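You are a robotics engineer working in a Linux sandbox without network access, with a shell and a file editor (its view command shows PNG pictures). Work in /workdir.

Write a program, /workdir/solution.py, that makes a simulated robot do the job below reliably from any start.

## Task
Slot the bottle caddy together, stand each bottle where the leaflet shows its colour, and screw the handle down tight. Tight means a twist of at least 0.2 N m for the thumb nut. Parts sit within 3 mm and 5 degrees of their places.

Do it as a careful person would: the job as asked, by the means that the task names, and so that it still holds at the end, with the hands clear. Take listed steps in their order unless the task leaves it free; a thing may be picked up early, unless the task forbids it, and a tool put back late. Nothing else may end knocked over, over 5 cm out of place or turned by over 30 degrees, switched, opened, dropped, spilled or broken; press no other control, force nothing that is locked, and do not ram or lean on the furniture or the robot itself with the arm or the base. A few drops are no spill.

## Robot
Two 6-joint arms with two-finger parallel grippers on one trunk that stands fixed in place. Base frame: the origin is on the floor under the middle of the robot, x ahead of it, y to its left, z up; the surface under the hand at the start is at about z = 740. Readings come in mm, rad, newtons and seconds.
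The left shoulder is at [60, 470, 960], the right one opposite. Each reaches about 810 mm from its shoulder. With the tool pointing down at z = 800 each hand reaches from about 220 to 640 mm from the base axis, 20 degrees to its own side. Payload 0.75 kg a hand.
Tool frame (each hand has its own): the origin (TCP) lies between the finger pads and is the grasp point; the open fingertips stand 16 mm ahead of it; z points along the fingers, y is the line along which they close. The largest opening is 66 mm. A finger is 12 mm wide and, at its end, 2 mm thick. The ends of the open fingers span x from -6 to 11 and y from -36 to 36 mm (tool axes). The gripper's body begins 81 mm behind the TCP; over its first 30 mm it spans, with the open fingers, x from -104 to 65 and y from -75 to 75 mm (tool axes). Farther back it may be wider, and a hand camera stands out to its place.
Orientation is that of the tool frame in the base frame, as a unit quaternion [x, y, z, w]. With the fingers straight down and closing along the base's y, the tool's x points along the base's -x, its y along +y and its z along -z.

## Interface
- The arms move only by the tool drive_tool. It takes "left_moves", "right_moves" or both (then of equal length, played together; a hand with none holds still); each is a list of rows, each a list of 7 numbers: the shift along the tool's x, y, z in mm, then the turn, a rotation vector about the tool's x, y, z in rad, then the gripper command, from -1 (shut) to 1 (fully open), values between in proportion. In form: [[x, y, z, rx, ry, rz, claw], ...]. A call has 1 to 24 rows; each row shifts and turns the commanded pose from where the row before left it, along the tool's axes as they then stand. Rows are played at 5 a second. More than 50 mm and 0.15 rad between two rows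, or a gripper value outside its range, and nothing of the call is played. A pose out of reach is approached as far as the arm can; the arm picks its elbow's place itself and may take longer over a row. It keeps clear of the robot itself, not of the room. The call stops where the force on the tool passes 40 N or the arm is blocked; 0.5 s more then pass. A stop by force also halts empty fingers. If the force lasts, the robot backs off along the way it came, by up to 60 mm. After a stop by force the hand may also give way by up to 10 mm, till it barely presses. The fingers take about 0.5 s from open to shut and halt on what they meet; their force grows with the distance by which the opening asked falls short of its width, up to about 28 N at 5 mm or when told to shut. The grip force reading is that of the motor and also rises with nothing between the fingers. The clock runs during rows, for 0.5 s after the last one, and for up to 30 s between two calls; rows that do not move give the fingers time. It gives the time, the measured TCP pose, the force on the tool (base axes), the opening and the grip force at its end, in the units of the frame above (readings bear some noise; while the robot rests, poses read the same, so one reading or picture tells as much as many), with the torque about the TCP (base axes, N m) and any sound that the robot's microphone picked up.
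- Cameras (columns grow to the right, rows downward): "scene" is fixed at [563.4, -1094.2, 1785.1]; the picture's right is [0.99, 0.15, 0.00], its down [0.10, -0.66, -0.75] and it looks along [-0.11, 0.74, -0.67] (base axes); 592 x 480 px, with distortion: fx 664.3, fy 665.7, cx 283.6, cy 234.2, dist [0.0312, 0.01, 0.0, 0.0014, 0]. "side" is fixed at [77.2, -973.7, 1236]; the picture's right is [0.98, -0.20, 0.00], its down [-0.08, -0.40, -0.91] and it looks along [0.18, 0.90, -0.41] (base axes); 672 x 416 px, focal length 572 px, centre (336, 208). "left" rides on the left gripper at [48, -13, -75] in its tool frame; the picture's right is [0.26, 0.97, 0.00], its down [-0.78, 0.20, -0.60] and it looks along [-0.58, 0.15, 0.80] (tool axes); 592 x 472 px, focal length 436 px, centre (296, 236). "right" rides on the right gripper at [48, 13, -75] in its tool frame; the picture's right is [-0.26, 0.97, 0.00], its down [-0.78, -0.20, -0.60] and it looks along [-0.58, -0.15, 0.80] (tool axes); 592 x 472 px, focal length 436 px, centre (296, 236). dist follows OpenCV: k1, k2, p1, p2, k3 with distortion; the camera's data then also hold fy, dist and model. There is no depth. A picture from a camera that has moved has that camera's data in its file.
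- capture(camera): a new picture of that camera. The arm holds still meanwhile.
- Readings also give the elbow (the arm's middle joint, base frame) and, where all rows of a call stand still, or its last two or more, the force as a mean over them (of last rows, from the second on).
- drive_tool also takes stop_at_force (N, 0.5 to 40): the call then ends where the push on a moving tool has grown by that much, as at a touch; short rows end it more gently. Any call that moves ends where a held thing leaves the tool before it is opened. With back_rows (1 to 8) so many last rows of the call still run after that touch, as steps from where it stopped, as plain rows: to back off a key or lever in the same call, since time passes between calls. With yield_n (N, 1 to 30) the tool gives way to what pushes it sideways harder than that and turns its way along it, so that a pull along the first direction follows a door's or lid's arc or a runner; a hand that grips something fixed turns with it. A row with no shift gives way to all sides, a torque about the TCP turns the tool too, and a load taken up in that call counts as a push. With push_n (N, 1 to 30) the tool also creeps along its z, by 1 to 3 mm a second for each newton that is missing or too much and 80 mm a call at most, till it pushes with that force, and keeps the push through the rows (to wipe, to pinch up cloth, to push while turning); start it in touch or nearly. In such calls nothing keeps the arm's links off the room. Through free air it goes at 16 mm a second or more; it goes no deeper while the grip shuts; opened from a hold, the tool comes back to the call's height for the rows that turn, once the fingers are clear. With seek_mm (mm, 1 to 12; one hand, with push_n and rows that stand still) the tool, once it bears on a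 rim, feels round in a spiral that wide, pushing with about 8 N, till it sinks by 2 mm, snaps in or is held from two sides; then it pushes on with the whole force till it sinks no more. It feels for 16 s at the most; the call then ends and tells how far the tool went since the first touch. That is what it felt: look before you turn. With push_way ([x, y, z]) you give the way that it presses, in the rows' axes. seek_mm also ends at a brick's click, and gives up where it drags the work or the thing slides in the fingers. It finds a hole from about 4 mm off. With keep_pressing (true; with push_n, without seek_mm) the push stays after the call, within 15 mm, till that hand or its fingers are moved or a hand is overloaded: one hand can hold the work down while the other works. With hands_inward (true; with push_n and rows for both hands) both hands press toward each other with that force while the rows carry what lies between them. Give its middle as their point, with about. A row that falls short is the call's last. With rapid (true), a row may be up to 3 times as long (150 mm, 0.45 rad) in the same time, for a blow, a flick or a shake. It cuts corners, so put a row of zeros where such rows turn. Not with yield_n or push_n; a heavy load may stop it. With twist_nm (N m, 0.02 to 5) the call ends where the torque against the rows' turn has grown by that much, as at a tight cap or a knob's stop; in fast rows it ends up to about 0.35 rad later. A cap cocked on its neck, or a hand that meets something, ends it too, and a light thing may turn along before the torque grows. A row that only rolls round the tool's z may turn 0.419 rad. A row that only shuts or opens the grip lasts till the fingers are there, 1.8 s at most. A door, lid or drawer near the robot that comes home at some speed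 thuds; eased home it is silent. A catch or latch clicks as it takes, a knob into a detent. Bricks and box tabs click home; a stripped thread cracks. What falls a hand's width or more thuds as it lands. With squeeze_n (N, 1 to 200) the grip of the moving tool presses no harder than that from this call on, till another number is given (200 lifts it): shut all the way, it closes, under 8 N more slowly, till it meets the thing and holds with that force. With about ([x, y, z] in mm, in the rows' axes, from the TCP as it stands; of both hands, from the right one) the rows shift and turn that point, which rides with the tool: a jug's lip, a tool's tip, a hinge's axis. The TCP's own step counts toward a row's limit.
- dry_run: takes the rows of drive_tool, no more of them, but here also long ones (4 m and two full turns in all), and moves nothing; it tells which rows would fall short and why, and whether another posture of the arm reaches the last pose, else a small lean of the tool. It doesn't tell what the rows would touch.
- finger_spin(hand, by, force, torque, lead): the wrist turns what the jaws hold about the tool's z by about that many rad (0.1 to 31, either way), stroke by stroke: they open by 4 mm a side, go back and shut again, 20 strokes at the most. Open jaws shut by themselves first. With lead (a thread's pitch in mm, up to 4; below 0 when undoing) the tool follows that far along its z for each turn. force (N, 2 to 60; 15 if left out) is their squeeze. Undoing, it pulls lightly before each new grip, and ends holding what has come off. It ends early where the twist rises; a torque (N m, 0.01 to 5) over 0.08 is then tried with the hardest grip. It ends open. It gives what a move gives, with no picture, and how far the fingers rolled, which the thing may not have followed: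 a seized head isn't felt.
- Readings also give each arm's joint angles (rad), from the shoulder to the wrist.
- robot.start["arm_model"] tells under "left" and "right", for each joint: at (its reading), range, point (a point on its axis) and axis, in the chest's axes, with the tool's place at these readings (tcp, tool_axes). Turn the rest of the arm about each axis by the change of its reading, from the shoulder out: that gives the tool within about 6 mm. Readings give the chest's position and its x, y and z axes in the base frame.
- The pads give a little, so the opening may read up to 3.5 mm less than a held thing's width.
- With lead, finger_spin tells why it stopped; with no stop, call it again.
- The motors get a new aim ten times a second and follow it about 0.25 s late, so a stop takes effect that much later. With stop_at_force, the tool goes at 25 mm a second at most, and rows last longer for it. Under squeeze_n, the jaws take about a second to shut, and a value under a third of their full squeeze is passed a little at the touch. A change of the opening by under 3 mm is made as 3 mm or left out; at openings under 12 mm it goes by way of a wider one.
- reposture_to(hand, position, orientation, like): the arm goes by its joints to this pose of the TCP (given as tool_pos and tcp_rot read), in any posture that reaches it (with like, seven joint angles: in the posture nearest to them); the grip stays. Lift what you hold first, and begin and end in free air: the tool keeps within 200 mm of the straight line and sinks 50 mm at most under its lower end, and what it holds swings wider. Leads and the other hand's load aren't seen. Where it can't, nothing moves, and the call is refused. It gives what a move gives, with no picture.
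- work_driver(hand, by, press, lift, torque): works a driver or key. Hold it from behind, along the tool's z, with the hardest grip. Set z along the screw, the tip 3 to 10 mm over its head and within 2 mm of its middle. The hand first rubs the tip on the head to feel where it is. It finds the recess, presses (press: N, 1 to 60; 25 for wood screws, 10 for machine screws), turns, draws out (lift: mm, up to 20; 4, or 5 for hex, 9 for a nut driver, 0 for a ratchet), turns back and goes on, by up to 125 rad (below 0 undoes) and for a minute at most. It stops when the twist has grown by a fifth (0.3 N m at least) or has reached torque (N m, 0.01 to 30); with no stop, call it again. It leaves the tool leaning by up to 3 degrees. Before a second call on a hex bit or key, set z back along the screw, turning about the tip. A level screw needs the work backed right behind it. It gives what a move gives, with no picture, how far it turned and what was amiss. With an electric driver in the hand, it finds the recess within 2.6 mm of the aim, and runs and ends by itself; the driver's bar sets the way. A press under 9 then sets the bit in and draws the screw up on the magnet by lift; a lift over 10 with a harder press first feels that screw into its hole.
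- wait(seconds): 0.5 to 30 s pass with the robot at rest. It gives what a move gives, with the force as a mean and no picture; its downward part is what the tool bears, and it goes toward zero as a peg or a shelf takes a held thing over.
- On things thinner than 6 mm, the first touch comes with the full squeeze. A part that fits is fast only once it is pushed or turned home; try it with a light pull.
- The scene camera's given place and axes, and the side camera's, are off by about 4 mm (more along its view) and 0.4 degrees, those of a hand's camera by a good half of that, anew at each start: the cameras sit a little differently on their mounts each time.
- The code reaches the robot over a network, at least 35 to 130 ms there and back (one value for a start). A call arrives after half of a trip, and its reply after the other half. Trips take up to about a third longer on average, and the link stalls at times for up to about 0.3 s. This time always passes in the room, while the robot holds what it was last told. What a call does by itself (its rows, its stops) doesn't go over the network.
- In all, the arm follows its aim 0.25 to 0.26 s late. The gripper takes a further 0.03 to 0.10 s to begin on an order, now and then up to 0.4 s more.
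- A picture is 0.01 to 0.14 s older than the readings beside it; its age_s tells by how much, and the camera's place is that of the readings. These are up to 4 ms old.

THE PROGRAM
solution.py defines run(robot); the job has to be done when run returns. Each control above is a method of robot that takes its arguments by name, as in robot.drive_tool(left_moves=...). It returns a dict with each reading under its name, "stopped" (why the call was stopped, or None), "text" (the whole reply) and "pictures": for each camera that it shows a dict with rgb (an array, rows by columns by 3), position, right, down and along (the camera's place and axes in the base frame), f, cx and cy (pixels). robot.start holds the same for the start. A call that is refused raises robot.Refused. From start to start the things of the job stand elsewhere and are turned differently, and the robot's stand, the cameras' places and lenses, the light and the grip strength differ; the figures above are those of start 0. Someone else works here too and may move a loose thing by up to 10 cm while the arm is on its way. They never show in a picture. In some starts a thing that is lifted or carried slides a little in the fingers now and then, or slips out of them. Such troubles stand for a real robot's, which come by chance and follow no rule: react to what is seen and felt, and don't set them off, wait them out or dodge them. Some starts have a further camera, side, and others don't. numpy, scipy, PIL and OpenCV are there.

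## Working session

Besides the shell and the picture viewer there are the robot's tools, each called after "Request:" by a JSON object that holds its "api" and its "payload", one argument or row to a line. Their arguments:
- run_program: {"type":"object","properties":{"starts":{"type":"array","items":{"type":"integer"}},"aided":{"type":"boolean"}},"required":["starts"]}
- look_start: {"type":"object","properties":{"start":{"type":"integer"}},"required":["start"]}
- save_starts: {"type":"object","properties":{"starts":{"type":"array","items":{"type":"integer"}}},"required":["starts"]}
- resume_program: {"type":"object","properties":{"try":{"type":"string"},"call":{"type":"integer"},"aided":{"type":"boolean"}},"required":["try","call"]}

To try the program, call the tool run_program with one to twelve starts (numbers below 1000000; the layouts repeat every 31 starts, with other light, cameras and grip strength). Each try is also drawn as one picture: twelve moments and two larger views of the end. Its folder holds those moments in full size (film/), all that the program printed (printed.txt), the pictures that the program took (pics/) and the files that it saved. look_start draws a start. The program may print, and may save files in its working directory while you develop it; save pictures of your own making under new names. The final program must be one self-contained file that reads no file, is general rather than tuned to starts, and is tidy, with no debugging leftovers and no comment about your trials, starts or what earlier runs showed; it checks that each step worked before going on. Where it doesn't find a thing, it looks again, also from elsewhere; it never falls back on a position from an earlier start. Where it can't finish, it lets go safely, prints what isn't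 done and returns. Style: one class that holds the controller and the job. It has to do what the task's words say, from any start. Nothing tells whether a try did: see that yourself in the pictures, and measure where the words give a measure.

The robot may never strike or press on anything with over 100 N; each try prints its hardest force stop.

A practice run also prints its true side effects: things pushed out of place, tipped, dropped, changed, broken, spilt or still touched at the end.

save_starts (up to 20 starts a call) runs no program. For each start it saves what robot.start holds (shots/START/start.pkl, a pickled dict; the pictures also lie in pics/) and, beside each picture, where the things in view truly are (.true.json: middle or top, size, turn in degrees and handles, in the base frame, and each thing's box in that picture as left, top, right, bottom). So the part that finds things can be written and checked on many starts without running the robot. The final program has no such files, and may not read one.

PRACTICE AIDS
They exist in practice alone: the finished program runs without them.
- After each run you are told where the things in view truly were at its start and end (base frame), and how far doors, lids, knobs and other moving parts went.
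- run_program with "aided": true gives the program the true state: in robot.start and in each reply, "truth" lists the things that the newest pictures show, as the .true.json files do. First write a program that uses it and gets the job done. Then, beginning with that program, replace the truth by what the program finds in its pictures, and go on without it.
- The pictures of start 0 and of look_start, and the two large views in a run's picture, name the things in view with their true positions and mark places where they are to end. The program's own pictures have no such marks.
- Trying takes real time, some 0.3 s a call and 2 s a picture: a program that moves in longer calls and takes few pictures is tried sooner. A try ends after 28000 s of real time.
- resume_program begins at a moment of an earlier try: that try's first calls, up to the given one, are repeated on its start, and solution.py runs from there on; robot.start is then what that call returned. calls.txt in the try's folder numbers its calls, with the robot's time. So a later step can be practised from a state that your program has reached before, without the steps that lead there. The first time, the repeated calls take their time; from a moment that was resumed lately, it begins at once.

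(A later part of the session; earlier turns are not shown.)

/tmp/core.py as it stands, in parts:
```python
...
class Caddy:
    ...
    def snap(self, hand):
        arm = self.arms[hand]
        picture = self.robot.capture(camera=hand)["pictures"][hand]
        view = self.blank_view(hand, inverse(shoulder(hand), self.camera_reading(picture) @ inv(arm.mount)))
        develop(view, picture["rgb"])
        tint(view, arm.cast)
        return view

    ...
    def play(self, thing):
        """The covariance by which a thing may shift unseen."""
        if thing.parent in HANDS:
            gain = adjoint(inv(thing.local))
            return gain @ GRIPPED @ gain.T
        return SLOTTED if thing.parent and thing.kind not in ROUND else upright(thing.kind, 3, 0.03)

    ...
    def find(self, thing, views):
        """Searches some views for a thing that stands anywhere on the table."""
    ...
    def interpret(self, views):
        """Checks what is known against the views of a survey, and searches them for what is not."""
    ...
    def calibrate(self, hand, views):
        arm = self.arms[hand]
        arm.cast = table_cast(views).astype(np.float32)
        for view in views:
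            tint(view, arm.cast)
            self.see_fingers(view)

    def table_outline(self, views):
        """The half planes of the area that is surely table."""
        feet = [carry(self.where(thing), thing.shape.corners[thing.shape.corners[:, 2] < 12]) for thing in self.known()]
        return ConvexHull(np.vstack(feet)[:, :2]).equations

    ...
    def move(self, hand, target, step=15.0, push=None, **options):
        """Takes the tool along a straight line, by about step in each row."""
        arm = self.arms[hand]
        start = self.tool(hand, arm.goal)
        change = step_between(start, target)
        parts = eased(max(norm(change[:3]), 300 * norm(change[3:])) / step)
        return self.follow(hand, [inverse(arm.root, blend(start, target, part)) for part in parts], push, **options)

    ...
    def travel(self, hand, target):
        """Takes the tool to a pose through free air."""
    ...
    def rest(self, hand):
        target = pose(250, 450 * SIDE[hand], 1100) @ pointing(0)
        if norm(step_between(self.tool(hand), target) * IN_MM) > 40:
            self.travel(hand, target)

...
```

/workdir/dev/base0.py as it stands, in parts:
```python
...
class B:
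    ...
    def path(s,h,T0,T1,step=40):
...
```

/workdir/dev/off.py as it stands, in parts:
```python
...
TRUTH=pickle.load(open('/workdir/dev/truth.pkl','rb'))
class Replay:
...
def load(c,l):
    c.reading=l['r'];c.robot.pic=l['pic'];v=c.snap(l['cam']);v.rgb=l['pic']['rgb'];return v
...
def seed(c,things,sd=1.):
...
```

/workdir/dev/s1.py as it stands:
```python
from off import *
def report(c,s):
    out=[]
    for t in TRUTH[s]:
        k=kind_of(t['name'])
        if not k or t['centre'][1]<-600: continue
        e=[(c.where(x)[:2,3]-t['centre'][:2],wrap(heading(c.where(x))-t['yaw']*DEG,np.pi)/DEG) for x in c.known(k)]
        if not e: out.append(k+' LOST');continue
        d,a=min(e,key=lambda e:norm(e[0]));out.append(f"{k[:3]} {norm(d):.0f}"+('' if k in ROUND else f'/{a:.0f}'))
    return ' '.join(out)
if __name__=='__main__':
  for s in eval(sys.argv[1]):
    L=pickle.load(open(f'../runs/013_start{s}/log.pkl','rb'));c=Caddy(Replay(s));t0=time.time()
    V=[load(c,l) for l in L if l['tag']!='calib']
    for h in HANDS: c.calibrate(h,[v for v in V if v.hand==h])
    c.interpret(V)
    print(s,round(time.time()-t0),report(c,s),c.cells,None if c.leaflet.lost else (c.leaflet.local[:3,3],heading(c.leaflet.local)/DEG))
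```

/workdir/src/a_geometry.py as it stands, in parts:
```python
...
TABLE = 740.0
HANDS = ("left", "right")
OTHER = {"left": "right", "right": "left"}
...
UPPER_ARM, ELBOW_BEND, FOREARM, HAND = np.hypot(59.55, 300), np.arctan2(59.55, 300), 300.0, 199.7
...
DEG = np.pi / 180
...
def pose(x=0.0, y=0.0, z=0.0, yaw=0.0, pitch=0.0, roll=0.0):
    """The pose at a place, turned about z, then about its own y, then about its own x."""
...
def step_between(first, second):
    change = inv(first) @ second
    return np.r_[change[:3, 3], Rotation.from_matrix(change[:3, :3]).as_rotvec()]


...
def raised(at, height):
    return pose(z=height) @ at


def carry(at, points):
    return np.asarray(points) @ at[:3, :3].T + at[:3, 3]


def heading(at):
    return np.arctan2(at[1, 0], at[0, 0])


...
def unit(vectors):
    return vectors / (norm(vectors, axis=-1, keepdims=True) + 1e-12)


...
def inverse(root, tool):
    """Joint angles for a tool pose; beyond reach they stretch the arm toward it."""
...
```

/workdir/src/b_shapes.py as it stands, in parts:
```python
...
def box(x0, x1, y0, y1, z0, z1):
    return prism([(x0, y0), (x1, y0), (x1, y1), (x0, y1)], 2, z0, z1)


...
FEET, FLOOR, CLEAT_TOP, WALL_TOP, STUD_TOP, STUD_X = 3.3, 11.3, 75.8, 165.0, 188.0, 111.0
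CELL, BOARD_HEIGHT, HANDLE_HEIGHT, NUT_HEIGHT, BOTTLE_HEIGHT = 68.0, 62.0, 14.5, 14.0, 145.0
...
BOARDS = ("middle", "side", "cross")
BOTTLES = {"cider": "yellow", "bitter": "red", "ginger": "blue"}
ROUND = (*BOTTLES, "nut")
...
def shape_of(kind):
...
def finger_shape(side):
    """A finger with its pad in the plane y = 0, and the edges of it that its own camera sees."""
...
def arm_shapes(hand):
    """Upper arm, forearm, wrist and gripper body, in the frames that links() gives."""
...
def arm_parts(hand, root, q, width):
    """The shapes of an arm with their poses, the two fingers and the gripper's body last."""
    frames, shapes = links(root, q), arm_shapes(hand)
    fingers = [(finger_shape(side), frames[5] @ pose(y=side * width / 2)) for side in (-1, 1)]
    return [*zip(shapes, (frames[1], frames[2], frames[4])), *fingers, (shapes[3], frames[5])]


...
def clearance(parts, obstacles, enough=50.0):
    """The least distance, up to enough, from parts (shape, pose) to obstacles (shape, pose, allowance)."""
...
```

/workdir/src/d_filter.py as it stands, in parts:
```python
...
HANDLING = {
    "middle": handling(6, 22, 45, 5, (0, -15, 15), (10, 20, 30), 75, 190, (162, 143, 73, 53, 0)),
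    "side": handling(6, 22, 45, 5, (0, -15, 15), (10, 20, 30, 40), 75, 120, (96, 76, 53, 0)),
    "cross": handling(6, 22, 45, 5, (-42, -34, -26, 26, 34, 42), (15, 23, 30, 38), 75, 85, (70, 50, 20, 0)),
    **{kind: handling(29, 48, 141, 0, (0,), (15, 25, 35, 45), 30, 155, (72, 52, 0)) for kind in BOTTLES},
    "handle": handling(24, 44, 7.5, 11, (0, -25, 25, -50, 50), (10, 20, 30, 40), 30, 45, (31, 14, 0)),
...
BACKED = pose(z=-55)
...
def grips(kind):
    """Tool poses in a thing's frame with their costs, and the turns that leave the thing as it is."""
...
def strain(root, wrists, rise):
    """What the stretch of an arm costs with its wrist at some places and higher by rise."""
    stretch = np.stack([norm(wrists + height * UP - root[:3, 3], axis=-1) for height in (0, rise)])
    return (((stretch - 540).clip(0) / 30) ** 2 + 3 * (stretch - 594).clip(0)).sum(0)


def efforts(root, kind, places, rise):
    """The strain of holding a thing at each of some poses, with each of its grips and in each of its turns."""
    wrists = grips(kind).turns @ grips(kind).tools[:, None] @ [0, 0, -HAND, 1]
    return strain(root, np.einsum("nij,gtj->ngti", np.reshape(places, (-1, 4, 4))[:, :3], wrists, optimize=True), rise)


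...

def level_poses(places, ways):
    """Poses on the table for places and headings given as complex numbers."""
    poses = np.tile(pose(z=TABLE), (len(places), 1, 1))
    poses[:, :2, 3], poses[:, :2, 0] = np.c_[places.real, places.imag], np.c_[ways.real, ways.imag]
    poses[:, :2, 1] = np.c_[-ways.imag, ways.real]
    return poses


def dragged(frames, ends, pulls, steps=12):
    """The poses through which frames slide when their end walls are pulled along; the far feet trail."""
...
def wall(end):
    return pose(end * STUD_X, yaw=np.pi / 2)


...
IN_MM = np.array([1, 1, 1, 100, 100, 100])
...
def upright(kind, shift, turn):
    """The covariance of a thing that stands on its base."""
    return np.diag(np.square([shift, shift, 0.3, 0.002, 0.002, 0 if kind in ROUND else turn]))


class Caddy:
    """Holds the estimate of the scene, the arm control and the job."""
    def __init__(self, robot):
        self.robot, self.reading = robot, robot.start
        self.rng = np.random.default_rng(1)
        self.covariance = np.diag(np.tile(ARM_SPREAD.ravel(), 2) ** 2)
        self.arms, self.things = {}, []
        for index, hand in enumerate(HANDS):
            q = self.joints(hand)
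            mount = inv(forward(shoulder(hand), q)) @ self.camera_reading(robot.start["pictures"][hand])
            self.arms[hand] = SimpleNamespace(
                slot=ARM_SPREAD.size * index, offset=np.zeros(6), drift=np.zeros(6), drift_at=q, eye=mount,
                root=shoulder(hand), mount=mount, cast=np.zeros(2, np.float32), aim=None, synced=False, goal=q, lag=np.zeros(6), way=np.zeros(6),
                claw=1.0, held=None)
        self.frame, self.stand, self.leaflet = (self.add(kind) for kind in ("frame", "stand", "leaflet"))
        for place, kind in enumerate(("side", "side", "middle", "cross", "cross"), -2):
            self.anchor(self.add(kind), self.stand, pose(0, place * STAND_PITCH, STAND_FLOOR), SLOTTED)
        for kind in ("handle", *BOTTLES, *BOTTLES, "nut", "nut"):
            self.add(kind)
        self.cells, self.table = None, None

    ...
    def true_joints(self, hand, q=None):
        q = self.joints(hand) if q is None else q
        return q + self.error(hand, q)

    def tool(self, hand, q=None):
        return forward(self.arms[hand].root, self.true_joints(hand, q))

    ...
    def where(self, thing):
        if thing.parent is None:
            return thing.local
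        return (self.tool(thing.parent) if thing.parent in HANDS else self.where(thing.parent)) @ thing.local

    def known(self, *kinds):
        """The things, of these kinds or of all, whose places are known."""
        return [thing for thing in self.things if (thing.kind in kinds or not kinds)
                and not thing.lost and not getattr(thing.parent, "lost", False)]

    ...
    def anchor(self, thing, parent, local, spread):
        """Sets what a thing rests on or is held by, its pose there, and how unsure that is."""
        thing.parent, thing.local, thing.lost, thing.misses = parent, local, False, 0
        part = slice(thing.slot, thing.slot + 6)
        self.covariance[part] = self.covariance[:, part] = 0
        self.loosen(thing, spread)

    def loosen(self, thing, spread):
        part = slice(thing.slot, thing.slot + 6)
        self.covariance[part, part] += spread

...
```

```bash
cd /workdir/dev && cat > s2.py <<'E'
from s1 import *
s=int(sys.argv[1])
L=pickle.load(open(f'../runs/013_start{s}/log.pkl','rb'));c=Caddy(Replay(s));t0=time.time()
V=[load(c,l) for l in L if l['tag']!='calib']
for h in HANDS: c.calibrate(h,[v for v in V if v.hand==h])
cmp=c.compare
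def compare(v,t,*a,**k):
    r=cmp(v,t,*a,**k)
    if r and t.kind==sys.argv[2]: print(t.slot,[x is v for x in V].index(True),c.where(t)[:3,3],r.step,f'{r.fit:.2f} {r.colour:.2f} {r.count}/{len(t.shape.points)}')
    return r
c.compare=compare
c.interpret(V)
print([t['centre'] for t in TRUTH[s] if sys.argv[2] in t['name']])
E
python s2.py 2 cider
```

```text
102 2 [ 601.09 -273.    740.  ] [ 8.12 -1.63 -2.01  0.   -0.    0.  ] 0.71 0.90 139/136
102 8 [ 602.23 -271.87  740.  ] [ 5.57  0.65 -2.93  0.    0.    0.  ] 0.74 0.88 193/136
102 12 [ 603.84 -272.12  740.  ] [ 3.4   1.92 -1.53  0.    0.    0.  ] 0.78 0.85 181/136
102 12 [ 608.26 -270.5   739.95] [ 0.15  0.1  -0.38  0.    0.   -0.  ] 0.78 0.85 181/136
102 2 [ 608.72 -270.54  739.93] [-1.58 -2.22 -0.5   0.   -0.   -0.  ] 0.69 0.90 139/136
102 5 [ 608.79 -271.62  739.91] [-1.   -0.87  0.56 -0.   -0.   -0.  ] 0.88 0.90 67/136
102 8 [ 608.7  -271.81  739.92] [-0.52  0.09 -1.89  0.    0.   -0.  ] 0.74 0.88 193/136
102 9 [ 609.43 -271.61  739.85] [-0.56 -0.07 -0.46 -0.    0.   -0.  ] 0.71 0.60 16/136
102 10 [ 609.43 -271.61  739.85] [ 0.45 -0.17 -0.14 -0.   -0.    0.  ] 0.64 0.86 107/136
102 12 [ 609.76 -271.63  739.84] [-1.3   0.99 -0.81  0.    0.    0.  ] 0.79 0.85 181/136
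[[607.0, -273.0, 812.0], [310.0, -7.0, 812.0]]
```

```bash
cd /workdir && cat > src/g_choosing.py <<'E'

    # ------------------------------------------------------------ choosing grips and places

    def make_seats(self):
        """The places in the caddy, in the leaflet's order."""
        cells = [pose(x, y, FLOOR) for y in (CELL / 2, -CELL / 2) for x in (-CELL, 0, CELL)]
        places = {"middle": [pose(z=FLOOR)], "side": [pose(0, side * CELL, FLOOR) for side in (-1, 1)],
                  "cross": [pose(side * CELL / 2, 0, FLOOR, np.pi / 2) for side in (-1, 1)],
                  **{kind: [cell for cell, shown in zip(cells, self.cells) if shown == paint]
                     for kind, paint in BOTTLES.items()},
                  "handle": [pose(z=WALL_TOP)],
                  "nut": [pose(end * STUD_X, 0, WALL_TOP + HANDLE_HEIGHT) for end in (-1, 1)]}
        return [SimpleNamespace(kind=kind, parent=self.frame, local=local, entry=HANDLING[kind].entry,
                                stops=HANDLING[kind].stops, thing=None) for kind in places for local in places[kind]]

    def loose(self, *kinds):
        return [thing for thing in self.known(*kinds) if all(seat.thing is not thing for seat in self.seats)]

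    def grip_costs(self, kind, seat=None):
        """The costs of a kind's grips; a nut that is to be screwed on has to be held straight."""
        costs = grips(kind).costs
        return np.where(costs > 0, np.inf, 0) if kind == "nut" and seat and seat.parent else costs

    def ease(self, kind, places, rise):
        """The least strain at some poses, for each hand and each grip."""
        return np.stack([efforts(self.arms[hand].root, kind, places, rise).min(2) for hand in HANDS], 1)

    def stance(self, hand, kind, tool, rise, obstacles, limit):
        """What it costs, up to limit, to grip or let go at a tool pose, to come or go, and to lift by rise."""
        how, root = HANDLING[kind], self.arms[hand].root
        stages = [(tool, how.opening), (tool @ BACKED, how.opening), (raised(tool, rise / 2), how.width),
                  (raised(tool, rise), how.width)]
        postures = [inverse(root, at) for at, _ in stages]
        cost, gap = strain(root, tool[:3, 3] - HAND * tool[:3, 2], rise) + max(map(awkwardness, postures)), 25
        for q, (_, width) in zip(postures, stages):
            if cost + ((25 - gap) / 9) ** 2 < limit and gap > 3:
                gap = clearance(arm_parts(hand, root, q, width)[1:], obstacles, gap)
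        return cost + ((25 - gap) / 9) ** 2 if gap > 3 else np.inf

    def best_turn(self, hand, kind, at, grip, rise, obstacles, limit):
        """The cost, if it is under limit, and the turn of the best way to hold a thing at a pose."""
        best = None
        tools = at @ grips(kind).turns @ grip
        strains = strain(self.arms[hand].root, tools[:, :3, 3] - HAND * tools[:, :3, 2], rise)
        for index in np.argsort(strains):
            if strains[index] < limit:
                cost = self.stance(hand, kind, tools[index], rise, obstacles, limit)
                if cost < limit:
                    best, limit = grips(kind).turns[index], cost - 0.1
        return (np.inf, None) if best is None else (limit + 0.1, best)

    def choose(self, things, seat, limit=30.0):
        """The best thing, hand and grip for a seat, or None."""
        kind, best, options = seat.kind, None, []
        lift, costs = HANDLING[kind].lift, self.grip_costs(kind, seat)
        there = self.ease(kind, self.where(seat), seat.entry)[0]
        for thing in things:
            bounds = costs + there + self.ease(kind, self.where(thing), lift)[0]
            options += [(bound, thing, *index) for index, bound in np.ndenumerate(bounds)]
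        for bound, thing, side, index in sorted(options, key=lambda option: option[0]):
            if bound < limit:
                hand, grip, obstacles = HANDS[side], grips(kind).tools[index], self.obstacles([thing])
                left = limit - costs[index]
                taking, turn = self.best_turn(hand, kind, self.where(thing), grip, lift, obstacles, left - there[side, index])
                setting, end = self.best_turn(hand, kind, self.where(seat), grip, seat.entry, obstacles, left - taking)
                if end is not None:
                    limit = costs[index] + taking + setting
                    best = SimpleNamespace(thing=thing, hand=hand, grip=turn @ grip, turn=end @ inv(turn), cost=limit)
        return best

    def overhang(self, points):
        """How far points lie outside the area that is surely table."""
        return (points[..., :2] @ self.table[:, :2].T + self.table[:, 2]).max(-1)

    def spots(self, thing, keep_out):
        """Free places on the table for a thing, and what their crowding and distance cost."""
        at = self.where(thing)
        places = (np.arange(200, 720, 20)[:, None] + 1j * np.arange(-600, 600, 20)).ravel()
        places = level_poses(places, np.full(len(places), np.exp(1j * heading(at))))
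        feet = thing.shape.corners @ pose(yaw=heading(at))[:3, :3].T + places[:, None, :3, 3]
        places = places[self.overhang(feet).max(1) < 0]
        obstacles = self.obstacles([thing]) + keep_out
        gaps = np.array([clearance([(thing.shape, place)], obstacles, 80) for place in places])
        costs = ((80 - gaps) / 25) ** 2 + norm(places[:, :3, 3] - at[:3, 3], axis=1) / 250
        return places[gaps > 15], costs[gaps > 15]

    def choose_spot(self, thing, seats, keep_out=()):
        """A place on the table to which a thing can be taken, and from there best to one of some seats."""
        kind, lift = thing.kind, HANDLING[thing.kind].lift
        places, costs = self.spots(thing, list(keep_out))
        if not len(places):
            return None, None
        there = self.ease(kind, places, lift)
        costs += (there + self.grip_costs(kind) + self.ease(kind, self.where(thing), lift)).min((1, 2))
        onward = [there + self.grip_costs(kind, seat) + self.ease(kind, self.where(seat), seat.entry) for seat in seats]
        costs += np.min(onward, (0, 2, 3)).clip(0, 40)
        for _ in range(6):
            seat = SimpleNamespace(kind=kind, parent=None, local=places[costs.argmin()], entry=lift, stops=(12, 0))
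            plan = self.choose([thing], seat)
            if plan:
                return plan, seat
            costs[norm(places[:, :3, 3] - seat.local[:3, 3], axis=1) < 45] += 100
        return None, None

    def workplace_costs(self, frames):
        """What the rest of the job would cost with the frame at each of some poses."""
        total = 0
        for seat in self.seats:
            if seat.thing is None:
                there = self.ease(seat.kind, frames @ seat.local, seat.entry) + self.grip_costs(seat.kind, seat)
                here = self.ease(seat.kind, [self.where(thing) for thing in self.loose(seat.kind)], HANDLING[seat.kind].lift)
                direct = (there + here[:, None] - here.min((1, 2)).clip(0, 8)[:, None, None, None]).min((2, 3)).mean(0)
                total += direct if seat.kind in BOARDS else np.minimum(direct, 6 + there.min((1, 2)))
        return total

    def drag_costs(self, paths, ends):
        """What it costs to drag the frame along each of some paths by the given end."""
        def gaps(things):
            points = np.vstack([carry(self.where(thing), thing.shape.feelers[::4]) for thing in things])
            points = points[(points[:, 2] < TABLE + 200) & (norm(points - paths[0, 0, :3, 3], axis=1) < 450), :2]
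            local = np.abs((points - paths[:, ::2, None, :2, 3]) @ paths[:, ::2, :2, :2]) - [117, 82]
            return norm(local.clip(0), axis=-1).min(-1, initial=200)
        walls = np.where(ends[:, None, None] > 0, wall(1), wall(-1))
        costs = 2 + (self.ease("frame", paths[:, 0] @ walls, 0) + self.ease("frame", paths[:, -1] @ walls, 0)
                     + grips("frame").costs).min((1, 2)) / 2
        fixed = gaps(self.loose("stand", "leaflet", *BOARDS))
        costs += 2 * (np.minimum(fixed[:, 0] - 2, 28) - fixed.min(1)).clip(0) + ((45 - fixed[:, -1]).clip(0) / 15) ** 2
        for thing in self.loose(*ROUND, "handle"):
            costs += 0.7 * (gaps([thing])[:, 1:].min(1) < 40)
        corners = np.c_[box(-100, 100, -65, 65, 0, 0)[:4], np.ones(4)]
        return costs + self.overhang((paths @ corners.T).swapaxes(-1, -2)).max((1, 2)).clip(0)

    def drag_plans(self):
        """Series of up to three drags, each an end and a path, that leave the frame in a better place."""
        pulls = np.outer((25, 50, 85, 130, 180), np.exp(1j * np.arange(0, 360, 30) * DEG)).ravel()
        ends, pulls = np.repeat((-1, 1), len(pulls)), np.tile(pulls, 2)
        start = pose(*self.where(self.frame)[:2, 3], TABLE, heading(self.where(self.frame)))
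        beam, plans, stay = [(0.0, start, [])], [], self.workplace_costs(start[None])[0]
        for _ in range(3):
            options = []
            for spent, frame, drags in beam:
                paths = dragged(np.tile(frame, (len(ends), 1, 1)), ends, pulls)
                costs = spent + np.abs(pulls) / 150 + self.drag_costs(paths, ends)
                some = np.nonzero(costs < stay)[0]
                totals = costs[some] + self.workplace_costs(paths[some, -1]) if len(some) else []
                options += [(total, costs[k], [*drags, (ends[k], paths[k])]) for total, k in zip(totals, some)]
            options.sort(key=lambda option: option[0])
            beam = [(spent, drags[-1][1][-1], drags) for _, spent, drags in options[:12]]
            plans += [(total, drags) for total, _, drags in options[:30] if total < stay - 2]
        return [drags for _, drags in sorted(plans, key=lambda plan: plan[0])]

    def choose_drag(self, end, path, but):
        """The best hand and grip, in the frame's own axes, for a drag, or None."""
        best, limit, obstacles = None, 25.0, self.obstacles([self.frame, *but])
        for hand, turn, index in product(HANDS, grips("frame").turns, np.argsort(grips("frame").costs)):
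            grip, cost = wall(end) @ turn @ grips("frame").tools[index], grips("frame").costs[index]
            for at in path[::4]:
                cost += self.stance(hand, "frame", at @ grip, 0, obstacles, 2 * (limit - cost)) / 2
            if cost < limit:
                best, limit = (hand, grip), cost
        return best
E
cat > src/h_job.py <<'E'

    # ------------------------------------------------------------ handling things

    def reparent(self, thing, parent, spread):
        self.anchor(thing, parent, (inv(self.where(parent)) if parent else np.eye(4)) @ self.where(thing), spread)

    def relocate(self, thing, view):
        """Finds a thing that is not where it was thought to be."""
        thing = self.stand if thing.parent is self.stand else thing
        last, views = self.where(thing), [view]
        if self.face(view.hand, [(thing, last)], distances=(420, 500)):
            views.append(self.snap(view.hand))
        if not self.find(thing, views):
            self.survey()

    def take_hold(self, hand, thing, grip):
        """Shuts the fingers on a thing, with a look at it first. False if it has moved or escaped them."""
        how = HANDLING[thing.kind]
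        self.rest(OTHER[hand])
        self.set_claw(hand, how.opening)
        expected = self.where(thing) @ grip
        self.travel(hand, expected @ BACKED)
        self.loosen(thing, 0.2 * self.play(thing))
        view = self.look(hand)
        if thing not in view.seen:
            self.relocate(thing, view)
            return False
        if norm(step_between(expected, self.where(thing) @ grip) * IN_MM) > 4:
            self.move(hand, self.where(thing) @ grip @ pose(z=-42))
            self.look(hand)
        if self.move(hand, self.where(thing) @ grip, 10):
            self.set_claw(hand, 0)
            if self.holds(hand, thing):
                return True
        self.let_go(hand, how.opening)
        return False

    def holds(self, hand, thing):
        return -4.5 < self.width(hand) - HANDLING[thing.kind].width < 3

    def let_go(self, hand, opening):
        """Opens the fingers and draws them back."""
        self.arms[hand].held = None
        self.set_claw(hand, opening)
        self.move(hand, self.tool(hand) @ BACKED, 12)

    def pick(self, plan):
        hand, thing = plan.hand, plan.thing
        if not self.take_hold(hand, thing, plan.grip):
            return False
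        thing.home = SimpleNamespace(kind=thing.kind, parent=thing.parent, local=thing.local, entry=HANDLING[thing.kind].lift,
                                     stops=(24, 6, 0) if thing.kind in BOARDS else (12, 0))
        self.anchor(thing, hand, inv(plan.grip), 0)
        self.loosen(thing, self.play(thing))
        self.arms[hand].held = thing
        self.move(hand, raised(self.tool(hand, self.arms[hand].goal), HANDLING[thing.kind].lift), 10)
        self.check_load(hand)
        return True

    def check_load(self, hand):
        arm = self.arms[hand]
        if not self.holds(hand, arm.held):
            thing, arm.held = arm.held, None
            self.reparent(thing, None, 0)
            thing.lost = True
            raise RuntimeError(f"the {thing.kind} slipped out of the {hand} hand")

    def misfit(self, thing, at):
        """How far a thing's lower ends lie beside and above those of a pose, at the most."""
        ends = np.outer((-1, 1), (0 if thing.shape.round else thing.shape.high[0], 0, 0))
        misses = [carry(inv(at @ turn) @ self.where(thing), ends) - ends for turn in (np.eye(4), pose(yaw=np.pi))]
        miss = min(misses, key=norm)
        return norm(miss[:, :2], axis=1).max(), miss[:, 2].max()

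    def watch(self, hand, hands):
        """Looks at a held thing, which may have shifted in the fingers, with some hands."""
        self.check_load(hand)
        self.loosen(self.arms[hand].held, 0.3 * self.play(self.arms[hand].held))
        self.loosen(self.frame, upright("frame", 0.3, 0.003) * np.diag([1, 1, 0, 0, 0, 1]))
        for each in hands:
            self.look(each)

    def lower(self, hand, seat, turn, hands):
        """Takes a held thing down from stop to stop, and back up by one where it catches on something."""
        thing, index, tries = self.arms[hand].held, 0, 0
        while index < len(seat.stops):
            height = seat.stops[index]
            target = raised(self.where(seat) @ turn, height or -3) @ inv(thing.local)
            self.move(hand, target, 8, push=np.zeros(3) if index else None)
            self.watch(hand, hands)
            beside, above = self.misfit(thing, raised(self.where(seat), height))
            if (above < (5 if height else 2.5)) if index else (beside < 2 or tries % 4 == 3):
                index += 1
            else:
                index, tries = max(index - 1, 0), tries + 1
            if tries > 16:
                raise RuntimeError(f"the {thing.kind} does not go into its place")

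    def deliver(self, hand, seat, turn):
        """Carries a held thing to a seat and leaves it there; in the caddy the other hand watches."""
        thing, hands = self.arms[hand].held, [hand]
        self.watch(hand, hands)
        self.travel(hand, raised(self.where(seat) @ turn, seat.entry) @ inv(thing.local))
        if seat.parent is self.frame:
            at, root = self.where(seat) @ turn, self.arms[hand].root
            beside = arm_parts(hand, root, inverse(root, at @ inv(thing.local)), self.width(hand))
            sights = [(thing, raised(at, seat.stops[0])), (thing, at), (self.frame, self.where(self.frame))]
            if self.face(OTHER[hand], sights, beside=beside):
                hands.insert(0, OTHER[hand])
            self.watch(hand, hands)
        self.lower(hand, seat, turn, hands)
        if thing.kind == "nut" and seat.parent:
            self.screw(hand, seat, turn, hands)
        else:
            at = self.where(seat) @ turn
            at[:2, 3] = self.where(thing)[:2, 3]
            self.anchor(thing, None, at, 0)
        self.reparent(thing, seat.parent, 0)
        self.loosen(thing, 0.5 * self.play(thing))
        self.let_go(hand, HANDLING[thing.kind].opening)
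        return any([thing in self.look(each).seen for each in hands])

    def screw(self, hand, seat, turn, hands):
        raise RuntimeError("screw")

    def park(self, thing, seats, keep_out=()):
        """Moves a thing to a free place on the table; a bottle that bars the way to it goes first."""
        for _ in range(4):
            plan, spot = self.choose_spot(thing, seats, keep_out)
            if plan is None:
                near = {norm(self.where(other)[:2, 3] - self.where(thing)[:2, 3]): other
                        for other in self.loose(*BOTTLES) if other is not thing}
                if thing.kind in BOTTLES or min(near, default=np.inf) > 150:
                    break
                around = (thing.shape, self.where(thing), 70)
                self.park(near[min(near)], self.open_seats(near[min(near)].kind), [*keep_out, around])
            elif self.pick(plan):
                self.deliver(plan.hand, spot, plan.turn)
                return
        raise RuntimeError(f"can't move the {thing.kind} aside")

    def open_seats(self, kind):
        return [seat for seat in self.seats if seat.kind == kind and seat.thing is None]

    def in_the_way(self, frames):
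        """The zone that the frame needs on its way through some poses and at the last, and the things in it."""
        zone = [(shape_of("berth"), at, 20) for at in frames[:-1]] + [(shape_of("berth"), frames[-1], 60)]
        things = self.loose(*BOTTLES) + self.loose("handle", "nut")
        return zone, [thing for thing in things if clearance([(thing.shape, self.where(thing))], zone, 1) < 0]

    def drag(self, hand, grip, path):
        """Pulls the frame along by one wall, then looks where it has got to."""
        if not self.take_hold(hand, self.frame, grip):
            return
        arm, tools = self.arms[hand], self.where(self.frame) @ inv(path[0]) @ path @ grip
        self.follow(hand, [inverse(arm.root, tool) for tool in tools], 4 * unit((tools[-1] - tools[0])[:3, 3]))
        arm.goal, arm.way = self.joints(hand), np.zeros(6)
        self.follow(hand, [self.true_joints(hand)], np.zeros(3))
        at = self.tool(hand) @ inv(grip)
        self.anchor(self.frame, None, pose(*at[:2, 3], TABLE, heading(at)), upright("frame", 8, 0.08))
        self.let_go(hand, HANDLING["frame"].opening)
        self.look(hand)
        if self.face(hand, [(self.frame, self.where(self.frame))], distances=(340, 420)):
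            view = self.look(hand)
            if self.frame not in view.seen:
                self.relocate(self.frame, view)

    def make_workplace(self):
        """Brings the frame to where the arms reach all of its seats, and clears the table round it."""
        for _ in range(6):
            for drags in self.drag_plans()[:25]:
                zone, things = self.in_the_way(np.vstack([path[::2] for _, path in drags]))
                hold = self.choose_drag(*drags[0], things)
                if hold:
                    for thing in things:
                        self.park(thing, self.open_seats(thing.kind), zone)
                    self.drag(*hold, drags[0][1])
                    break
            else:
                break
        zone, things = self.in_the_way([self.where(self.frame)])
        for thing in things:
            if thing.kind in BOTTLES:
                self.park(thing, self.open_seats(thing.kind), zone)

    def fill(self, seat):
        """One attempt to get a part into a seat, by way of the table where no hand can do it alone."""
        things = self.loose(seat.kind)
        plan = self.choose(things, seat)
        if plan is None:
            if seat.kind in BOARDS:
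                raise RuntimeError(f"no hand can take a {seat.kind} board to its place")
            thing = min(things, key=lambda thing: norm(self.where(thing)[:2, 3] - self.where(seat)[:2, 3]))
            self.park(thing, [seat], [(shape_of("berth"), self.where(self.frame), 45)])
        elif self.pick(plan) and self.deliver(plan.hand, seat, plan.turn):
            beside, above = self.misfit(plan.thing, self.where(seat))
            if beside < 2.5 and above < 2:
                seat.thing = plan.thing

    def work(self):
        for hand in HANDS:
            self.synchronise(hand)
            self.move(hand, raised(self.tool(hand), max(0, 1080 - self.tool(hand)[2, 3])), 30)
        self.rest("left")
        self.survey()
        self.seats = self.make_seats()
        self.make_workplace()
        for kind in HANDLING:
            for _ in range(10):
                seats = self.open_seats(kind)
                if seats:
                    self.fill(max(seats, key=lambda seat: self.where(seat)[0, 3]))
            if self.open_seats(kind):
                raise RuntimeError(f"the {kind} is not in its place")
        for hand in HANDS:
            self.rest(hand)


def run(robot):
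    Caddy(robot).work()
E
sed -i 's/self.cells, self.table = None, None/self.cells, self.table, self.seats = None, None, []/' src/d_filter.py
cat > dev/fake.py <<'E'
"""kinematic rehearsal of the planner on true layouts"""
from off import *
import traceback
LEAF=pickle.load(open('leaf.pkl','rb')) if os.path.exists('leaf.pkl') else {}
class Fake(Caddy):
    def __init__(s,start,things,leaf=None):
        s.q=None;s.log=[];s.n=collections.Counter();s.trail=[]
        Caddy.__init__(s,Replay(start));s.q={h:s.arms[h].goal for h in HANDS};s.w={h:66. for h in HANDS};s.truth=things;s.leaf=leaf
    def joints(s,h): return Caddy.joints(s,h) if s.q is None else s.q[h]
    def width(s,h): return s.w[h]
    def synchronise(s,h): s.arms[h].synced=True
    def follow(s,h,path,push=None,**o):
        s.q[h]=s.arms[h].goal=path[-1];s.n['rows']+=len(path);s.n['calls']+=1
        if min(map(slack,path))<-.03: s.log.append(f'!slack{min(map(slack,path)):.2f}')
        return True
    def set_claw(s,h,w): s.w[h]=w or s.wanted
    def take_hold(s,h,t,g): s.wanted=HANDLING[t.kind].width;return Caddy.take_hold(s,h,t,g)
    def look(s,h): s.n['pics']+=1;return SimpleNamespace(hand=h,seen=s.known())
    def survey(s):
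        s.rest('right');seed(s,s.truth);s.cells=['blue','yellow','red','red','yellow','blue']
        H=s.where(s.known('handle')[0]);s.anchor(s.leaflet,None,s.leaf if s.leaf is not None else pose(max(720,H[0,3]+90),350,740),0)
        s.table=s.table_outline([]);s.start={t.slot:s.where(t) for t in s.things}
    def screw(s,h,seat,turn,hands): s.anchor(s.arms[h].held,None,s.where(seat),0)
    def pick(s,p): s.log.append(f"{p.thing.kind[:3]}{p.hand[0].upper()}{np.degrees(np.arccos(-p.grip[2,2])):.0f}:{p.cost:.0f}");return Caddy.pick(s,p)
    def park(s,t,*a): s.log.append('P');return Caddy.park(s,t,*a)
    def face(s,*a,**k):
        ok=Caddy.face(s,*a,**k)
        if not ok: s.log.append('(blind)')
        return ok
    def drag(s,h,g,path):
        Caddy.drag(s,h,g,path);F=s.where(s.frame);s.log.append(f'D{h[0].upper()}({F[0,3]:.0f},{F[1,3]:.0f},{heading(F)/DEG%180:.0f})')
def one(st,things=None):
    c=Fake(st%31,things or TRUTH[st],LEAF.get(st%31));t0=time.time();res='ok'
    try: c.work()
    except RuntimeError as e: res='FAIL '+str(e)+' @'+'/'.join(f.name for f in traceback.extract_tb(e.__traceback__)[2:] )
    F=c.start[c.frame.slot];print(st,f'{time.time()-t0:.0f}s ({F[0,3]:.0f},{F[1,3]:.0f},{heading(F)/DEG%180:.0f})',' '.join(c.log),dict(c.n) if V else '',res,flush=True);return c
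V=0
if __name__=='__main__':
    V=len(sys.argv)>2
    for st in eval(sys.argv[1]): one(st)
E
cd dev && timeout 500 python -m cProfile -o /tmp/prof fake.py "[0]" v; python -c "
import pstats;pstats.Stats('/tmp/prof').sort_stats('cumtime').print_stats(28)" | cut -c1-150 | tail -32
```

```text
0 38s (486,37,161) P bitL25:1 P ginR0:0 P cidR0:0 P nutL30:11 P nutL0:1 DL(336,-7,5) DR(339,-53,165) DL(324,-39,161) midL10:10 sidL10:5 sidL30:9 croL30:11 croL30:7 cidR15:1 cidR0:0 bitR25:4 bitL25:3 ginR15:3 ginR15:3 hanL10:5 P {'rows': 2090, 'calls': 213, 'pics': 190} FAIL can't move the nut aside @fill/park/park

   ncalls  tottime  percall  cumtime  percall filename:lineno(function)
    414/1    0.005    0.000   38.756   38.756 {built-in method builtins.exec}
        1    0.000    0.000   38.756   38.756 fake.py:1(<module>)
        1    0.000    0.000   37.945   37.945 fake.py:32(one)
        1    0.000    0.000   37.642   37.642 /tmp/core.py:1604(work)
        1    0.003    0.003   22.683   22.683 /tmp/core.py:1572(make_workplace)
       13    0.001    0.000   14.863    1.143 /tmp/core.py:1590(fill)
       17    0.001    0.000   13.121    0.772 /tmp/core.py:1503(deliver)
    16761    5.092    0.000   12.910    0.001 /tmp/core.py:376(clearance)
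        4    0.026    0.006   11.511    2.878 /tmp/core.py:1376(drag_plans)
       15    0.000    0.000   11.255    0.750 fake.py:26(face)
       15    0.002    0.000   11.254    0.750 /tmp/core.py:1236(face)
       15    0.238    0.016    9.757    0.650 /tmp/core.py:1215(vantages)
  1102574    8.226    0.000    8.226    0.000 {method 'reduce' of 'numpy.ufunc' objects}
        6    0.000    0.000    8.172    1.362 fake.py:25(park)
        6    0.000    0.000    8.172    1.362 /tmp/core.py:1530(park)
       84    0.232    0.003    7.673    0.091 /tmp/core.py:1149(route)
     1489    0.188    0.000    7.151    0.005 /tmp/core.py:479(edge_samples)
       69    0.005    0.000    7.045    0.102 /tmp/core.py:1197(travel)
      100    0.150    0.002    6.962    0.070 /tmp/core.py:1359(drag_costs)
     9695    0.044    0.000    6.849    0.001 /tmp/core.py:1129(room)
     1000    3.141    0.003    6.555    0.007 /tmp/core.py:1361(gaps)
     1489    0.544    0.000    6.543    0.004 /tmp/core.py:468(in_sight)
     8262    0.034    0.000    5.961    0.001 /tmp/core.py:1159(clear)
        6    0.001    0.000    5.960    0.993 /tmp/core.py:1330(choose_spot)
        6    0.031    0.005    5.499    0.917 /tmp/core.py:1318(spots)
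      735    0.033    0.000    5.483    0.007 /tmp/core.py:1166(passable)
     7344    0.015    0.000    5.009    0.001 {built-in method builtins.all}
```

```bash
cd /workdir/dev && wc -l ../src/* && cat > f2.py <<'E'
from fake import *
c=Fake(0,TRUTH[0]);c.survey();S=c.make_seats()
for x,y,a in [(324,-39,161),(340,0,90),(380,0,90),(380,-30,90),(380,30,90),(420,0,90),(460,0,90),(380,0,60),(380,0,120),(380,0,0)]:
    out=[]
    for s in S: c.seats=[s];out.append(c.workplace_costs(pose(x,y,740,a*DEG)[None])[0])
    print(x,y,a,np.array(out).round(1),round(sum(out),1))
E
python f2.py
```

```text
  154 ../src/a_geometry.py
  238 ../src/b_shapes.py
  265 ../src/c_vision.py
  221 ../src/d_filter.py
  182 ../src/e_looking.py
  183 ../src/f_motion.py
  161 ../src/g_choosing.py
  220 ../src/h_job.py
 1624 total
324 -39 161 [1.4 0.1 2.8 1.5 0.5 0.2 0.9 0.  1.3 0.5 0.6 1.2 8.5 0. ] 19.5
340 0 90 [0.5 0.9 0.  1.2 0.4 0.7 1.4 1.9 0.5 0.2 3.2 0.4 6.  6. ] 23.2
380 0 90 [1.  1.7 0.2 1.9 0.4 1.3 2.3 2.  0.8 0.5 4.3 0.9 6.  6. ] 29.2
380 -30 90 [1.8 2.4 0.3 4.4 0.9 0.6 1.4 1.6 0.5 0.1 3.  1.3 6.  6. ] 30.3
380 30 90 [0.5 1.  0.  0.9 0.4 1.7 2.8 2.6 1.3 0.5 5.4 0.4 6.  6. ] 29.5
420 0 90 [1.9 3.1 0.2 3.1 0.9 1.5 2.8 2.4 1.3 0.5 5.3 1.4 6.1 6.1] 36.6
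460 0 90 [2.9 5.9 0.7 4.6 1.1 2.5 4.2 2.9 2.4 1.2 7.6 2.5 8.1 8.1] 54.8
380 0 60 [ 2.7 24.3  0.   0.9  0.5  1.4  1.6  2.6  0.5  0.5  4.2  2.3  6.   7.2] 54.7
380 0 120 [ 0.8  0.5  0.3 80.6  0.5  0.9  2.5  1.4  1.6  0.5  3.6  0.6  7.2  6. ] 107.3
380 0 0 [  1.9   5.5   0.    0.4   0.9   2.5   1.    3.    0.5   1.4   2.    1.5   0.2 465.4] 486.2
```

```bash
cd /workdir && python - <<'E'
def sub(f,a,b,n=1):
    s=open(f).read();assert a in s,(f,a);open(f,'w').write(s.replace(a,b,n))
def between(f,a,b,new):
    s=open(f).read();i=s.index(a);j=s.index(b,i);open(f,'w').write(s[:i]+new+s[j:])
G,H,D='src/g_choosing.py','src/h_job.py','src/d_filter.py'
between(G,'''        return [SimpleNamespace(kind=kind, parent=self.frame''','''    def loose(''','''        seats, parts = [], [(self.frame.shape, np.eye(4), 0)]
        for kind in places:
            for local in places[kind]:
                others = parts + [(shape_of(kind), at, 0) for at in places[kind] if at is not local]
                seats.append(seat_for(kind, self.frame, local, HANDLING[kind].entry, HANDLING[kind].stops))
                seats[-1].costs = seats[-1].costs + crampedness(kind, local, others)
            parts += [(shape_of(kind), at, 0) for at in places[kind]]
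        return seats

''')
between(G,'''    def grip_costs(''','''    def stance(''','''    def ease(self, kind, places, rise, costs=0):
        """The least strain, with further costs for each grip and turn, at some poses for each hand and grip."""
        return np.stack([(efforts(self.arms[hand].root, kind, places, rise) + costs).min(2) for hand in HANDS], 1)

''')
sub(G,'''            if cost + ((25 - gap) / 9) ** 2 < limit and gap > 3:''','''            if cost + tightness(gap) < limit:''')
sub(G,'''        return cost + ((25 - gap) / 9) ** 2 if gap > 3 else np.inf''','''        return cost + tightness(gap)''')
between(G,'''        lift, costs = HANDLING[kind].lift, self.grip_costs(kind, seat)''','''        for bound, thing, side''','''        lift, costs = HANDLING[kind].lift, grips(kind).costs
        there = self.ease(kind, self.where(seat), seat.entry, seat.costs)[0]
        for thing in things:
            bounds = there + self.ease(kind, self.where(thing), lift)[0]
            options += [(bound, thing, *index) for index, bound in np.ndenumerate(bounds)]
''')
sub(G,"lift, obstacles, left - there[side, index])","lift, obstacles, limit - there[side, index])")
between(G,'''        obstacles = self.obstacles([thing]) + keep_out''','''    def workplace_costs''','''        obstacles = self.obstacles([thing]) + keep_out
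        gaps = np.array([clearance([(thing.shape, place)], obstacles, 80) for place in places])
        costs = ((80 - gaps) / 25) ** 2 + norm(places[:, :3, 3] - at[:3, 3], axis=1) / 250
        places, costs = list(places[gaps > 15]), list(costs[gaps > 15])
        if thing.kind == "nut" and not self.open_seats("handle"):
            places += [self.where(self.frame) @ pose(x, 0, WALL_TOP + HANDLE_HEIGHT) for x in range(-70, 71, 35)]
            costs += [6.0] * 5
        return np.array(places), np.array(costs)

    def choose_spot(self, thing, seats, keep_out=()):
        """A free place to which a thing can be taken, and from there best to one of some seats."""
        kind, lift = thing.kind, HANDLING[thing.kind].lift
        places, costs = self.spots(thing, list(keep_out))
        if not len(places):
            return None, None
        there = self.ease(kind, places, lift)
        costs += (there + grips(kind).costs + self.ease(kind, self.where(thing), lift)).min((1, 2))
        onward = [there + self.ease(kind, self.where(seat), seat.entry, seat.costs) for seat in seats]
        costs += np.min(onward, (0, 2, 3)).clip(0, 40)
        for _ in range(8):
            seat = seat_for(kind, None, places[costs.argmin()], lift, (12, 0))
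            plan = self.choose([thing], seat)
            if plan:
                return plan, seat
            costs[norm(places[:, :3, 3] - seat.local[:3, 3], axis=1) < 30] += 100
        return None, None

''')
between(G,'''        total = 0
        for seat in self.seats:''','''    def drag_costs''','''        total = 0
        for kind in HANDLING:
            seats, things = self.open_seats(kind), self.loose(kind)
            if seats:
                there = np.array([self.ease(kind, frames @ seat.local, seat.entry, seat.costs) for seat in seats])
                here = self.ease(kind, [self.where(thing) for thing in things], HANDLING[kind].lift)
                here -= here.min((1, 2), keepdims=True)
                costs = (there + here[:, None, None]).min((3, 4))
                if kind not in BOARDS:
                    costs = np.minimum(costs, 6 + there.min((2, 3)))
                total += np.min([costs[order, range(len(seats))].sum(0)
                                 for order in permutations(range(len(things)), len(seats))], 0)
        return total

''')
sub(G,"costs = 2 + (self.ease(","costs = 4 + (self.ease(")
sub(G,"costs += 0.7 * (gaps([thing])","costs += 2 * (gaps([thing])")
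sub(G,"np.abs(pulls) / 150","np.abs(pulls) / 100")
sub(D,'''def level_poses(''','''def tightness(gap):
    return (max(25 - gap, 0) / 9) ** 2 if gap > 3 else np.inf


def crampedness(kind, at, obstacles):
    """What each grip and turn costs for the room that the open hand has with a thing at a pose."""
    hand = [(finger_shape(side), pose(y=side * HANDLING[kind].opening / 2)) for side in (-1, 1)]
    hand.append((arm_shapes("left")[3], np.eye(4)))
    return np.array([[tightness(clearance([(shape, at @ turn @ grip @ local) for shape, local in hand], obstacles, 25))
                      for turn in grips(kind).turns] for grip in grips(kind).tools])


def seat_for(kind, parent, local, entry, stops):
    """A place to put a thing, with the cost of each grip there; a nut is screwed on held straight."""
    costs = grips(kind).costs[:, None]
    costs = np.where(costs > 0, np.inf, 0) if kind == "nut" and parent else costs
    return SimpleNamespace(kind=kind, parent=parent, local=local, entry=entry, stops=stops, costs=costs, thing=None)


def level_poses(''')
between(H,"        thing.home = SimpleNamespace","        self.anchor(thing, hand",'''        thing.home = seat_for(thing.kind, thing.parent, thing.local, HANDLING[thing.kind].lift,
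                              (24, 6, 0) if thing.kind in BOARDS else (12, 0))
''')
E
cd dev && sed -i 's/def face(s,\*a,\*\*k):/def face(s,*a,**k):\n        if not V: return False/' fake.py && (python fake.py "range(0,31,2)" > /tmp/a.txt 2>&1 & python fake.py "range(1,31,2)" >/tmp/b.txt 2>&1; wait; cat /tmp/a.txt /tmp/b.txt | sort -n)
```

```text
0 22s (486,37,161) P cidR0:0 P nutL30:11 P nutL0:1 DL(370,94,156) DR(341,26,126) midL0:6 sidL10:5 sidL10:1 croL15:14 croL30:7 cidR35:3 cidR15:1 bitL25:3 bitR25:4 ginR15:4 ginR35:9 hanL10:4 P nutL15:12 nutR0:5 nutL0:3  ok
1 22s (442,146,90) P bitL45:10 P ginL45:5 P nutL15:2 DL(399,99,74) DL(380,54,78) DL(339,10,94) midL10:6 sidL10:6 sidL10:1 croL30:11 croL30:7 cidR25:2 cidR25:2 bitR15:2 bitL15:2 ginL15:3 ginR0:2 hanL10:2 P nutL30:4 nutR0:5 nutL0:3  ok
2 10s (479,170,121) !slack-0.22 !slack-0.17 P bitL35:3 P cidL15:1 P nutL45:15  FAIL the left arm finds no clear way @make_workplace/drag/drag/take_hold/take_hold/travel
3 8s (485,244,103) !slack-0.22 !slack-0.17 P ginL15:1 P P ginR35:4  FAIL can't move the nut aside @make_workplace/park/park
4 22s (441,127,79) P ginL25:2 P nutL15:1 DL(392,77,66) DL(344,26,79) midL10:6 sidL10:7 sidL10:2 croL30:11 croL30:7 cidR25:2 cidR45:5 bitR15:1 bitR35:5 ginL15:3 ginR15:3 hanL10:2 nutL0:3 nutR0:3  ok
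5 16s (489,-119,76) P ginR0:0 P nutR15:2 P nutR30:3 DL(418,-118,107) DR(354,-49,81) midL20:25  FAIL no hand can take a side board to its place @fill
6 19s (510,-20,44) P nutR0:4 P nutR0:3 DL(394,-53,82) DL(382,-11,88) midL20:11 sidL20:13 sidL10:1 croL30:11 croL30:8 cidR25:2 cidR25:2 bitR15:2 bitR35:4 ginR35:8 ginR0:2 hanL20:3 P nutR30:5 nutL0:6 nutR0:3  ok
7 20s (458,-24,94) P cidR0:0 P nutL0:0 DR(420,15,76) DL(348,16,106) midL10:6 sidL10:5 sidL10:1 croL30:13 croL30:7 cidR35:3 cidR25:2 bitR25:3 bitR35:4 ginR45:8 ginR0:3 hanL10:2 P nutL30:5 nutR0:5 nutL0:3  ok
8 18s (390,40,90) !slack-0.10 !slack-0.05 P ginR0:0 P cidL0:0 P nutL15:3 DL(343,47,110) DR(283,-13,82) midL10:6 sidL10:6  FAIL no hand can take a side board to its place @fill
9 8s (508,-108,4) P nutR15:3 DR(349,-51,167)  FAIL no hand can take a middle board to its place @fill
10 15s (544,-16,14) P ginR35:3 P nutR0:5 DR(435,16,177) DR(332,-9,155) midL10:7 sidL10:5 sidL20:4 croL30:11 croL23:8 cidR25:2 cidR15:1 bitR35:6 bitR15:1 ginR15:3 ginR25:5 P  FAIL can't move the handle aside @fill/park/park
11 24s (549,-20,11) P ginL15:1 P cidR15:1 P ginR0:0 P P ginL25:1 hanL10:2 P nutL0:0 DR(394,30,170) DL(399,102,21) midL0:5 sidL10:7 sidL10:1 croL15:12 croL15:8 cidR45:5 cidR45:15 P bitR0:0 bitL35:4 bitR35:10  FAIL the right arm finds no clear way @fill/deliver/travel
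12 15s (580,-68,169) P ginR15:1 P cidR0:0 DR(402,-57,175) DR(352,-55,176) DR(341,-66,170)  FAIL no hand can take a middle board to its place @fill
13 24s (471,-13,80) P ginL15:1 P cidR0:0 P nutR30:4 DL(407,54,105) DR(346,-9,79) midL10:8 sidL20:11 sidL10:1 croL30:11 croL30:7 cidR25:1 cidR15:2 bitR15:1 bitR35:3 ginL15:3 ginR0:2 P  FAIL can't move the handle aside @fill/park/park
14 18s (459,141,4) DL(409,139,5) midL0:5 sidL10:5 sidL10:1 croL30:11 croL30:7 cidR45:7 P cidR0:0 cidL35:4 P bitR45:5 bitL35:4 bitR45:11 ginL35:6 P ginR45:5 ginL35:5 hanL10:3 P nutL15:1 P nutL0:1 P nutL0:1 P nutL0:1 P nutL0:1 P nutL0:1 P nutL0:1 P nutL0:1 P nutL0:1 P nutL0:1  FAIL the nut is not in its place @
15 7s (601,55,106) P bitR0:0 P ginR15:1 P  FAIL can't move the handle aside @make_workplace/park/park
16 23s (468,-35,76) P ginR0:0 P ginR0:0 P nutR15:1 P nutR30:7 DL(397,-34,107) DR(325,-32,76) midL10:9 sidL20:13 sidL10:1 croL30:11 croL30:7 cidR15:1 cidR15:1 bitR0:0 bitR25:2 ginR25:5 ginR0:2 hanL10:4 P nutR15:4 nutL0:5 nutR0:3  ok
17 25s (514,61,108) P cidL15:1 P ginL15:1 P bitL45:12 P nutL15:2 P nutL15:3 DR(413,57,66) DL(341,48,97) midL0:5 sidL0:5 sidL10:2 croL30:12 croL30:7 cidL15:1 cidR25:2 bitL25:3 bitR35:5 ginL15:3 ginR15:3 hanL10:2 P nutL15:4 nutR0:7 nutL0:3  ok
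18 16s (522,-112,42) P ginR0:0 P nutR15:5 DR(410,-139,25) DR(416,-38,163) DR(379,-46,154)  FAIL no hand can take a middle board to its place @fill
19 20s (443,38,88) P cidR0:0 P ginL35:3 P nutL0:1 DR(395,30,68) DL(328,-43,92) midL10:9 sidL20:10 sidL10:1 croL30:16 croL30:7 cidR15:1 cidR15:1 bitR0:1 bitR25:1 ginL15:3 ginR15:3 hanL20:5 P nutL15:4 nutR0:5 nutL0:3  ok
20 11s (431,-19,155) P nutL0:3 DR(356,-2,145) midL10:7 sidL10:5 sidL20:2 croL30:13 croL30:7 cidR25:3 cidR15:1 bitR25:8 bitR35:4 ginR15:3 ginR35:8  FAIL the right arm finds no clear way @fill/deliver/travel
21 15s (501,1,16) P ginR15:1 DR(393,32,178) DR(344,-26,148) midL10:8 sidL10:5 sidL30:4 croL30:13 croL30:7 cidR25:2 cidR15:1 bitR35:5 bitR15:1 ginR15:3 ginR25:6 hanL20:4 nutR0:5 nutL0:4  ok
22 20s (471,131,112) P hanL10:2 P nutL15:7 DR(424,181,98) midL0:5 sidL10:5 sidL10:1 croL30:11 croL30:7 P cidR25:1 cidL25:2 P cidR15:1 cidL25:2 P bitR15:1 bitL25:2 P bitR45:9 bitL25:3 ginL45:11 P ginR45:5 ginL35:6 hanL10:4 nutL0:7 !slack-0.07 P nutL30:3 !slack-0.03 nutL0:3  ok
23 15s (597,-43,12) P hanL10:9 P nutL0:1 P nutL15:6 DR(502,49,158) P nutL0:0 DL(464,180,126) DL(437,222,125)  FAIL no hand can take a middle board to its place @fill
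24 15s (529,130,4) P ginL15:1 P nutL0:0 DL(399,127,2) DL(400,140,8) midL0:5 sidL10:5 sidL10:1 croL30:11 croL23:7 cidL35:3 P cidR15:1 cidL35:3 P bitR15:1 bitL35:3 bitR45:11  FAIL the right arm finds no clear way @fill/deliver/travel
25 18s (549,-40,175) P bitR0:0 P ginL0:0 P cidR0:0 P nutL15:1 DL(443,67,148) DR(350,25,106) midL10:6 sidL10:5 sidL10:2 croL30:12 croL30:7 cidR35:3 cidR25:2 bitR25:3  FAIL the right arm finds no clear way @fill/deliver/travel
26 7s (488,69,164) DL(311,85,172) midL0:5 sidL10:5 sidL10:1 croL30:11 croL30:9 cidR35:5 cidR25:2 P bitR45:5  FAIL the right arm finds no clear way @fill/park/park/deliver/travel
27 16s (540,119,165) P ginR15:1 P nutL0:0 DL(431,88,3) DL(439,136,22) DL(421,158,11) midL0:5 sidL10:5 sidL10:1 croL30:11 croL23:7 P cidR45:9  FAIL the right arm finds no clear way @fill/park/park/deliver/travel
28 15s (535,34,171) P cidR0:0 P ginR0:0 P nutL30:2 P nutL30:22 DL(406,41,175) DR(361,-17,144) midL10:8 sidL10:5 sidL20:4 croL30:16 croL30:7 cidR25:2 cidR15:1 bitR35:7 bitR15:2 ginR15:3 ginR35:7 P  FAIL can't move the handle aside @fill/park/park
29 16s (435,27,96) P ginL35:3 DL(386,37,115) DR(327,-17,87) midL10:7 sidL20:9 sidL10:1 croL30:11 croL30:7 cidR25:1 cidR15:1 bitR0:1 bitR45:8 ginL15:3 ginR15:3 hanL10:2 P nutL45:11 nutL0:3 nutR0:3  ok
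30 15s (503,-15,20) P bitR0:0 P ginR0:0 P nutR0:6 P nutR30:8 DR(397,13,1) DR(346,-44,151) midL20:12 sidL10:5 sidL30:7 croL30:14 croL30:7 cidR25:1 cidR15:1 bitR25:5 bitR0:1 ginR15:2 ginR25:4 hanL20:3 nutR0:4 nutR0:3  ok
```

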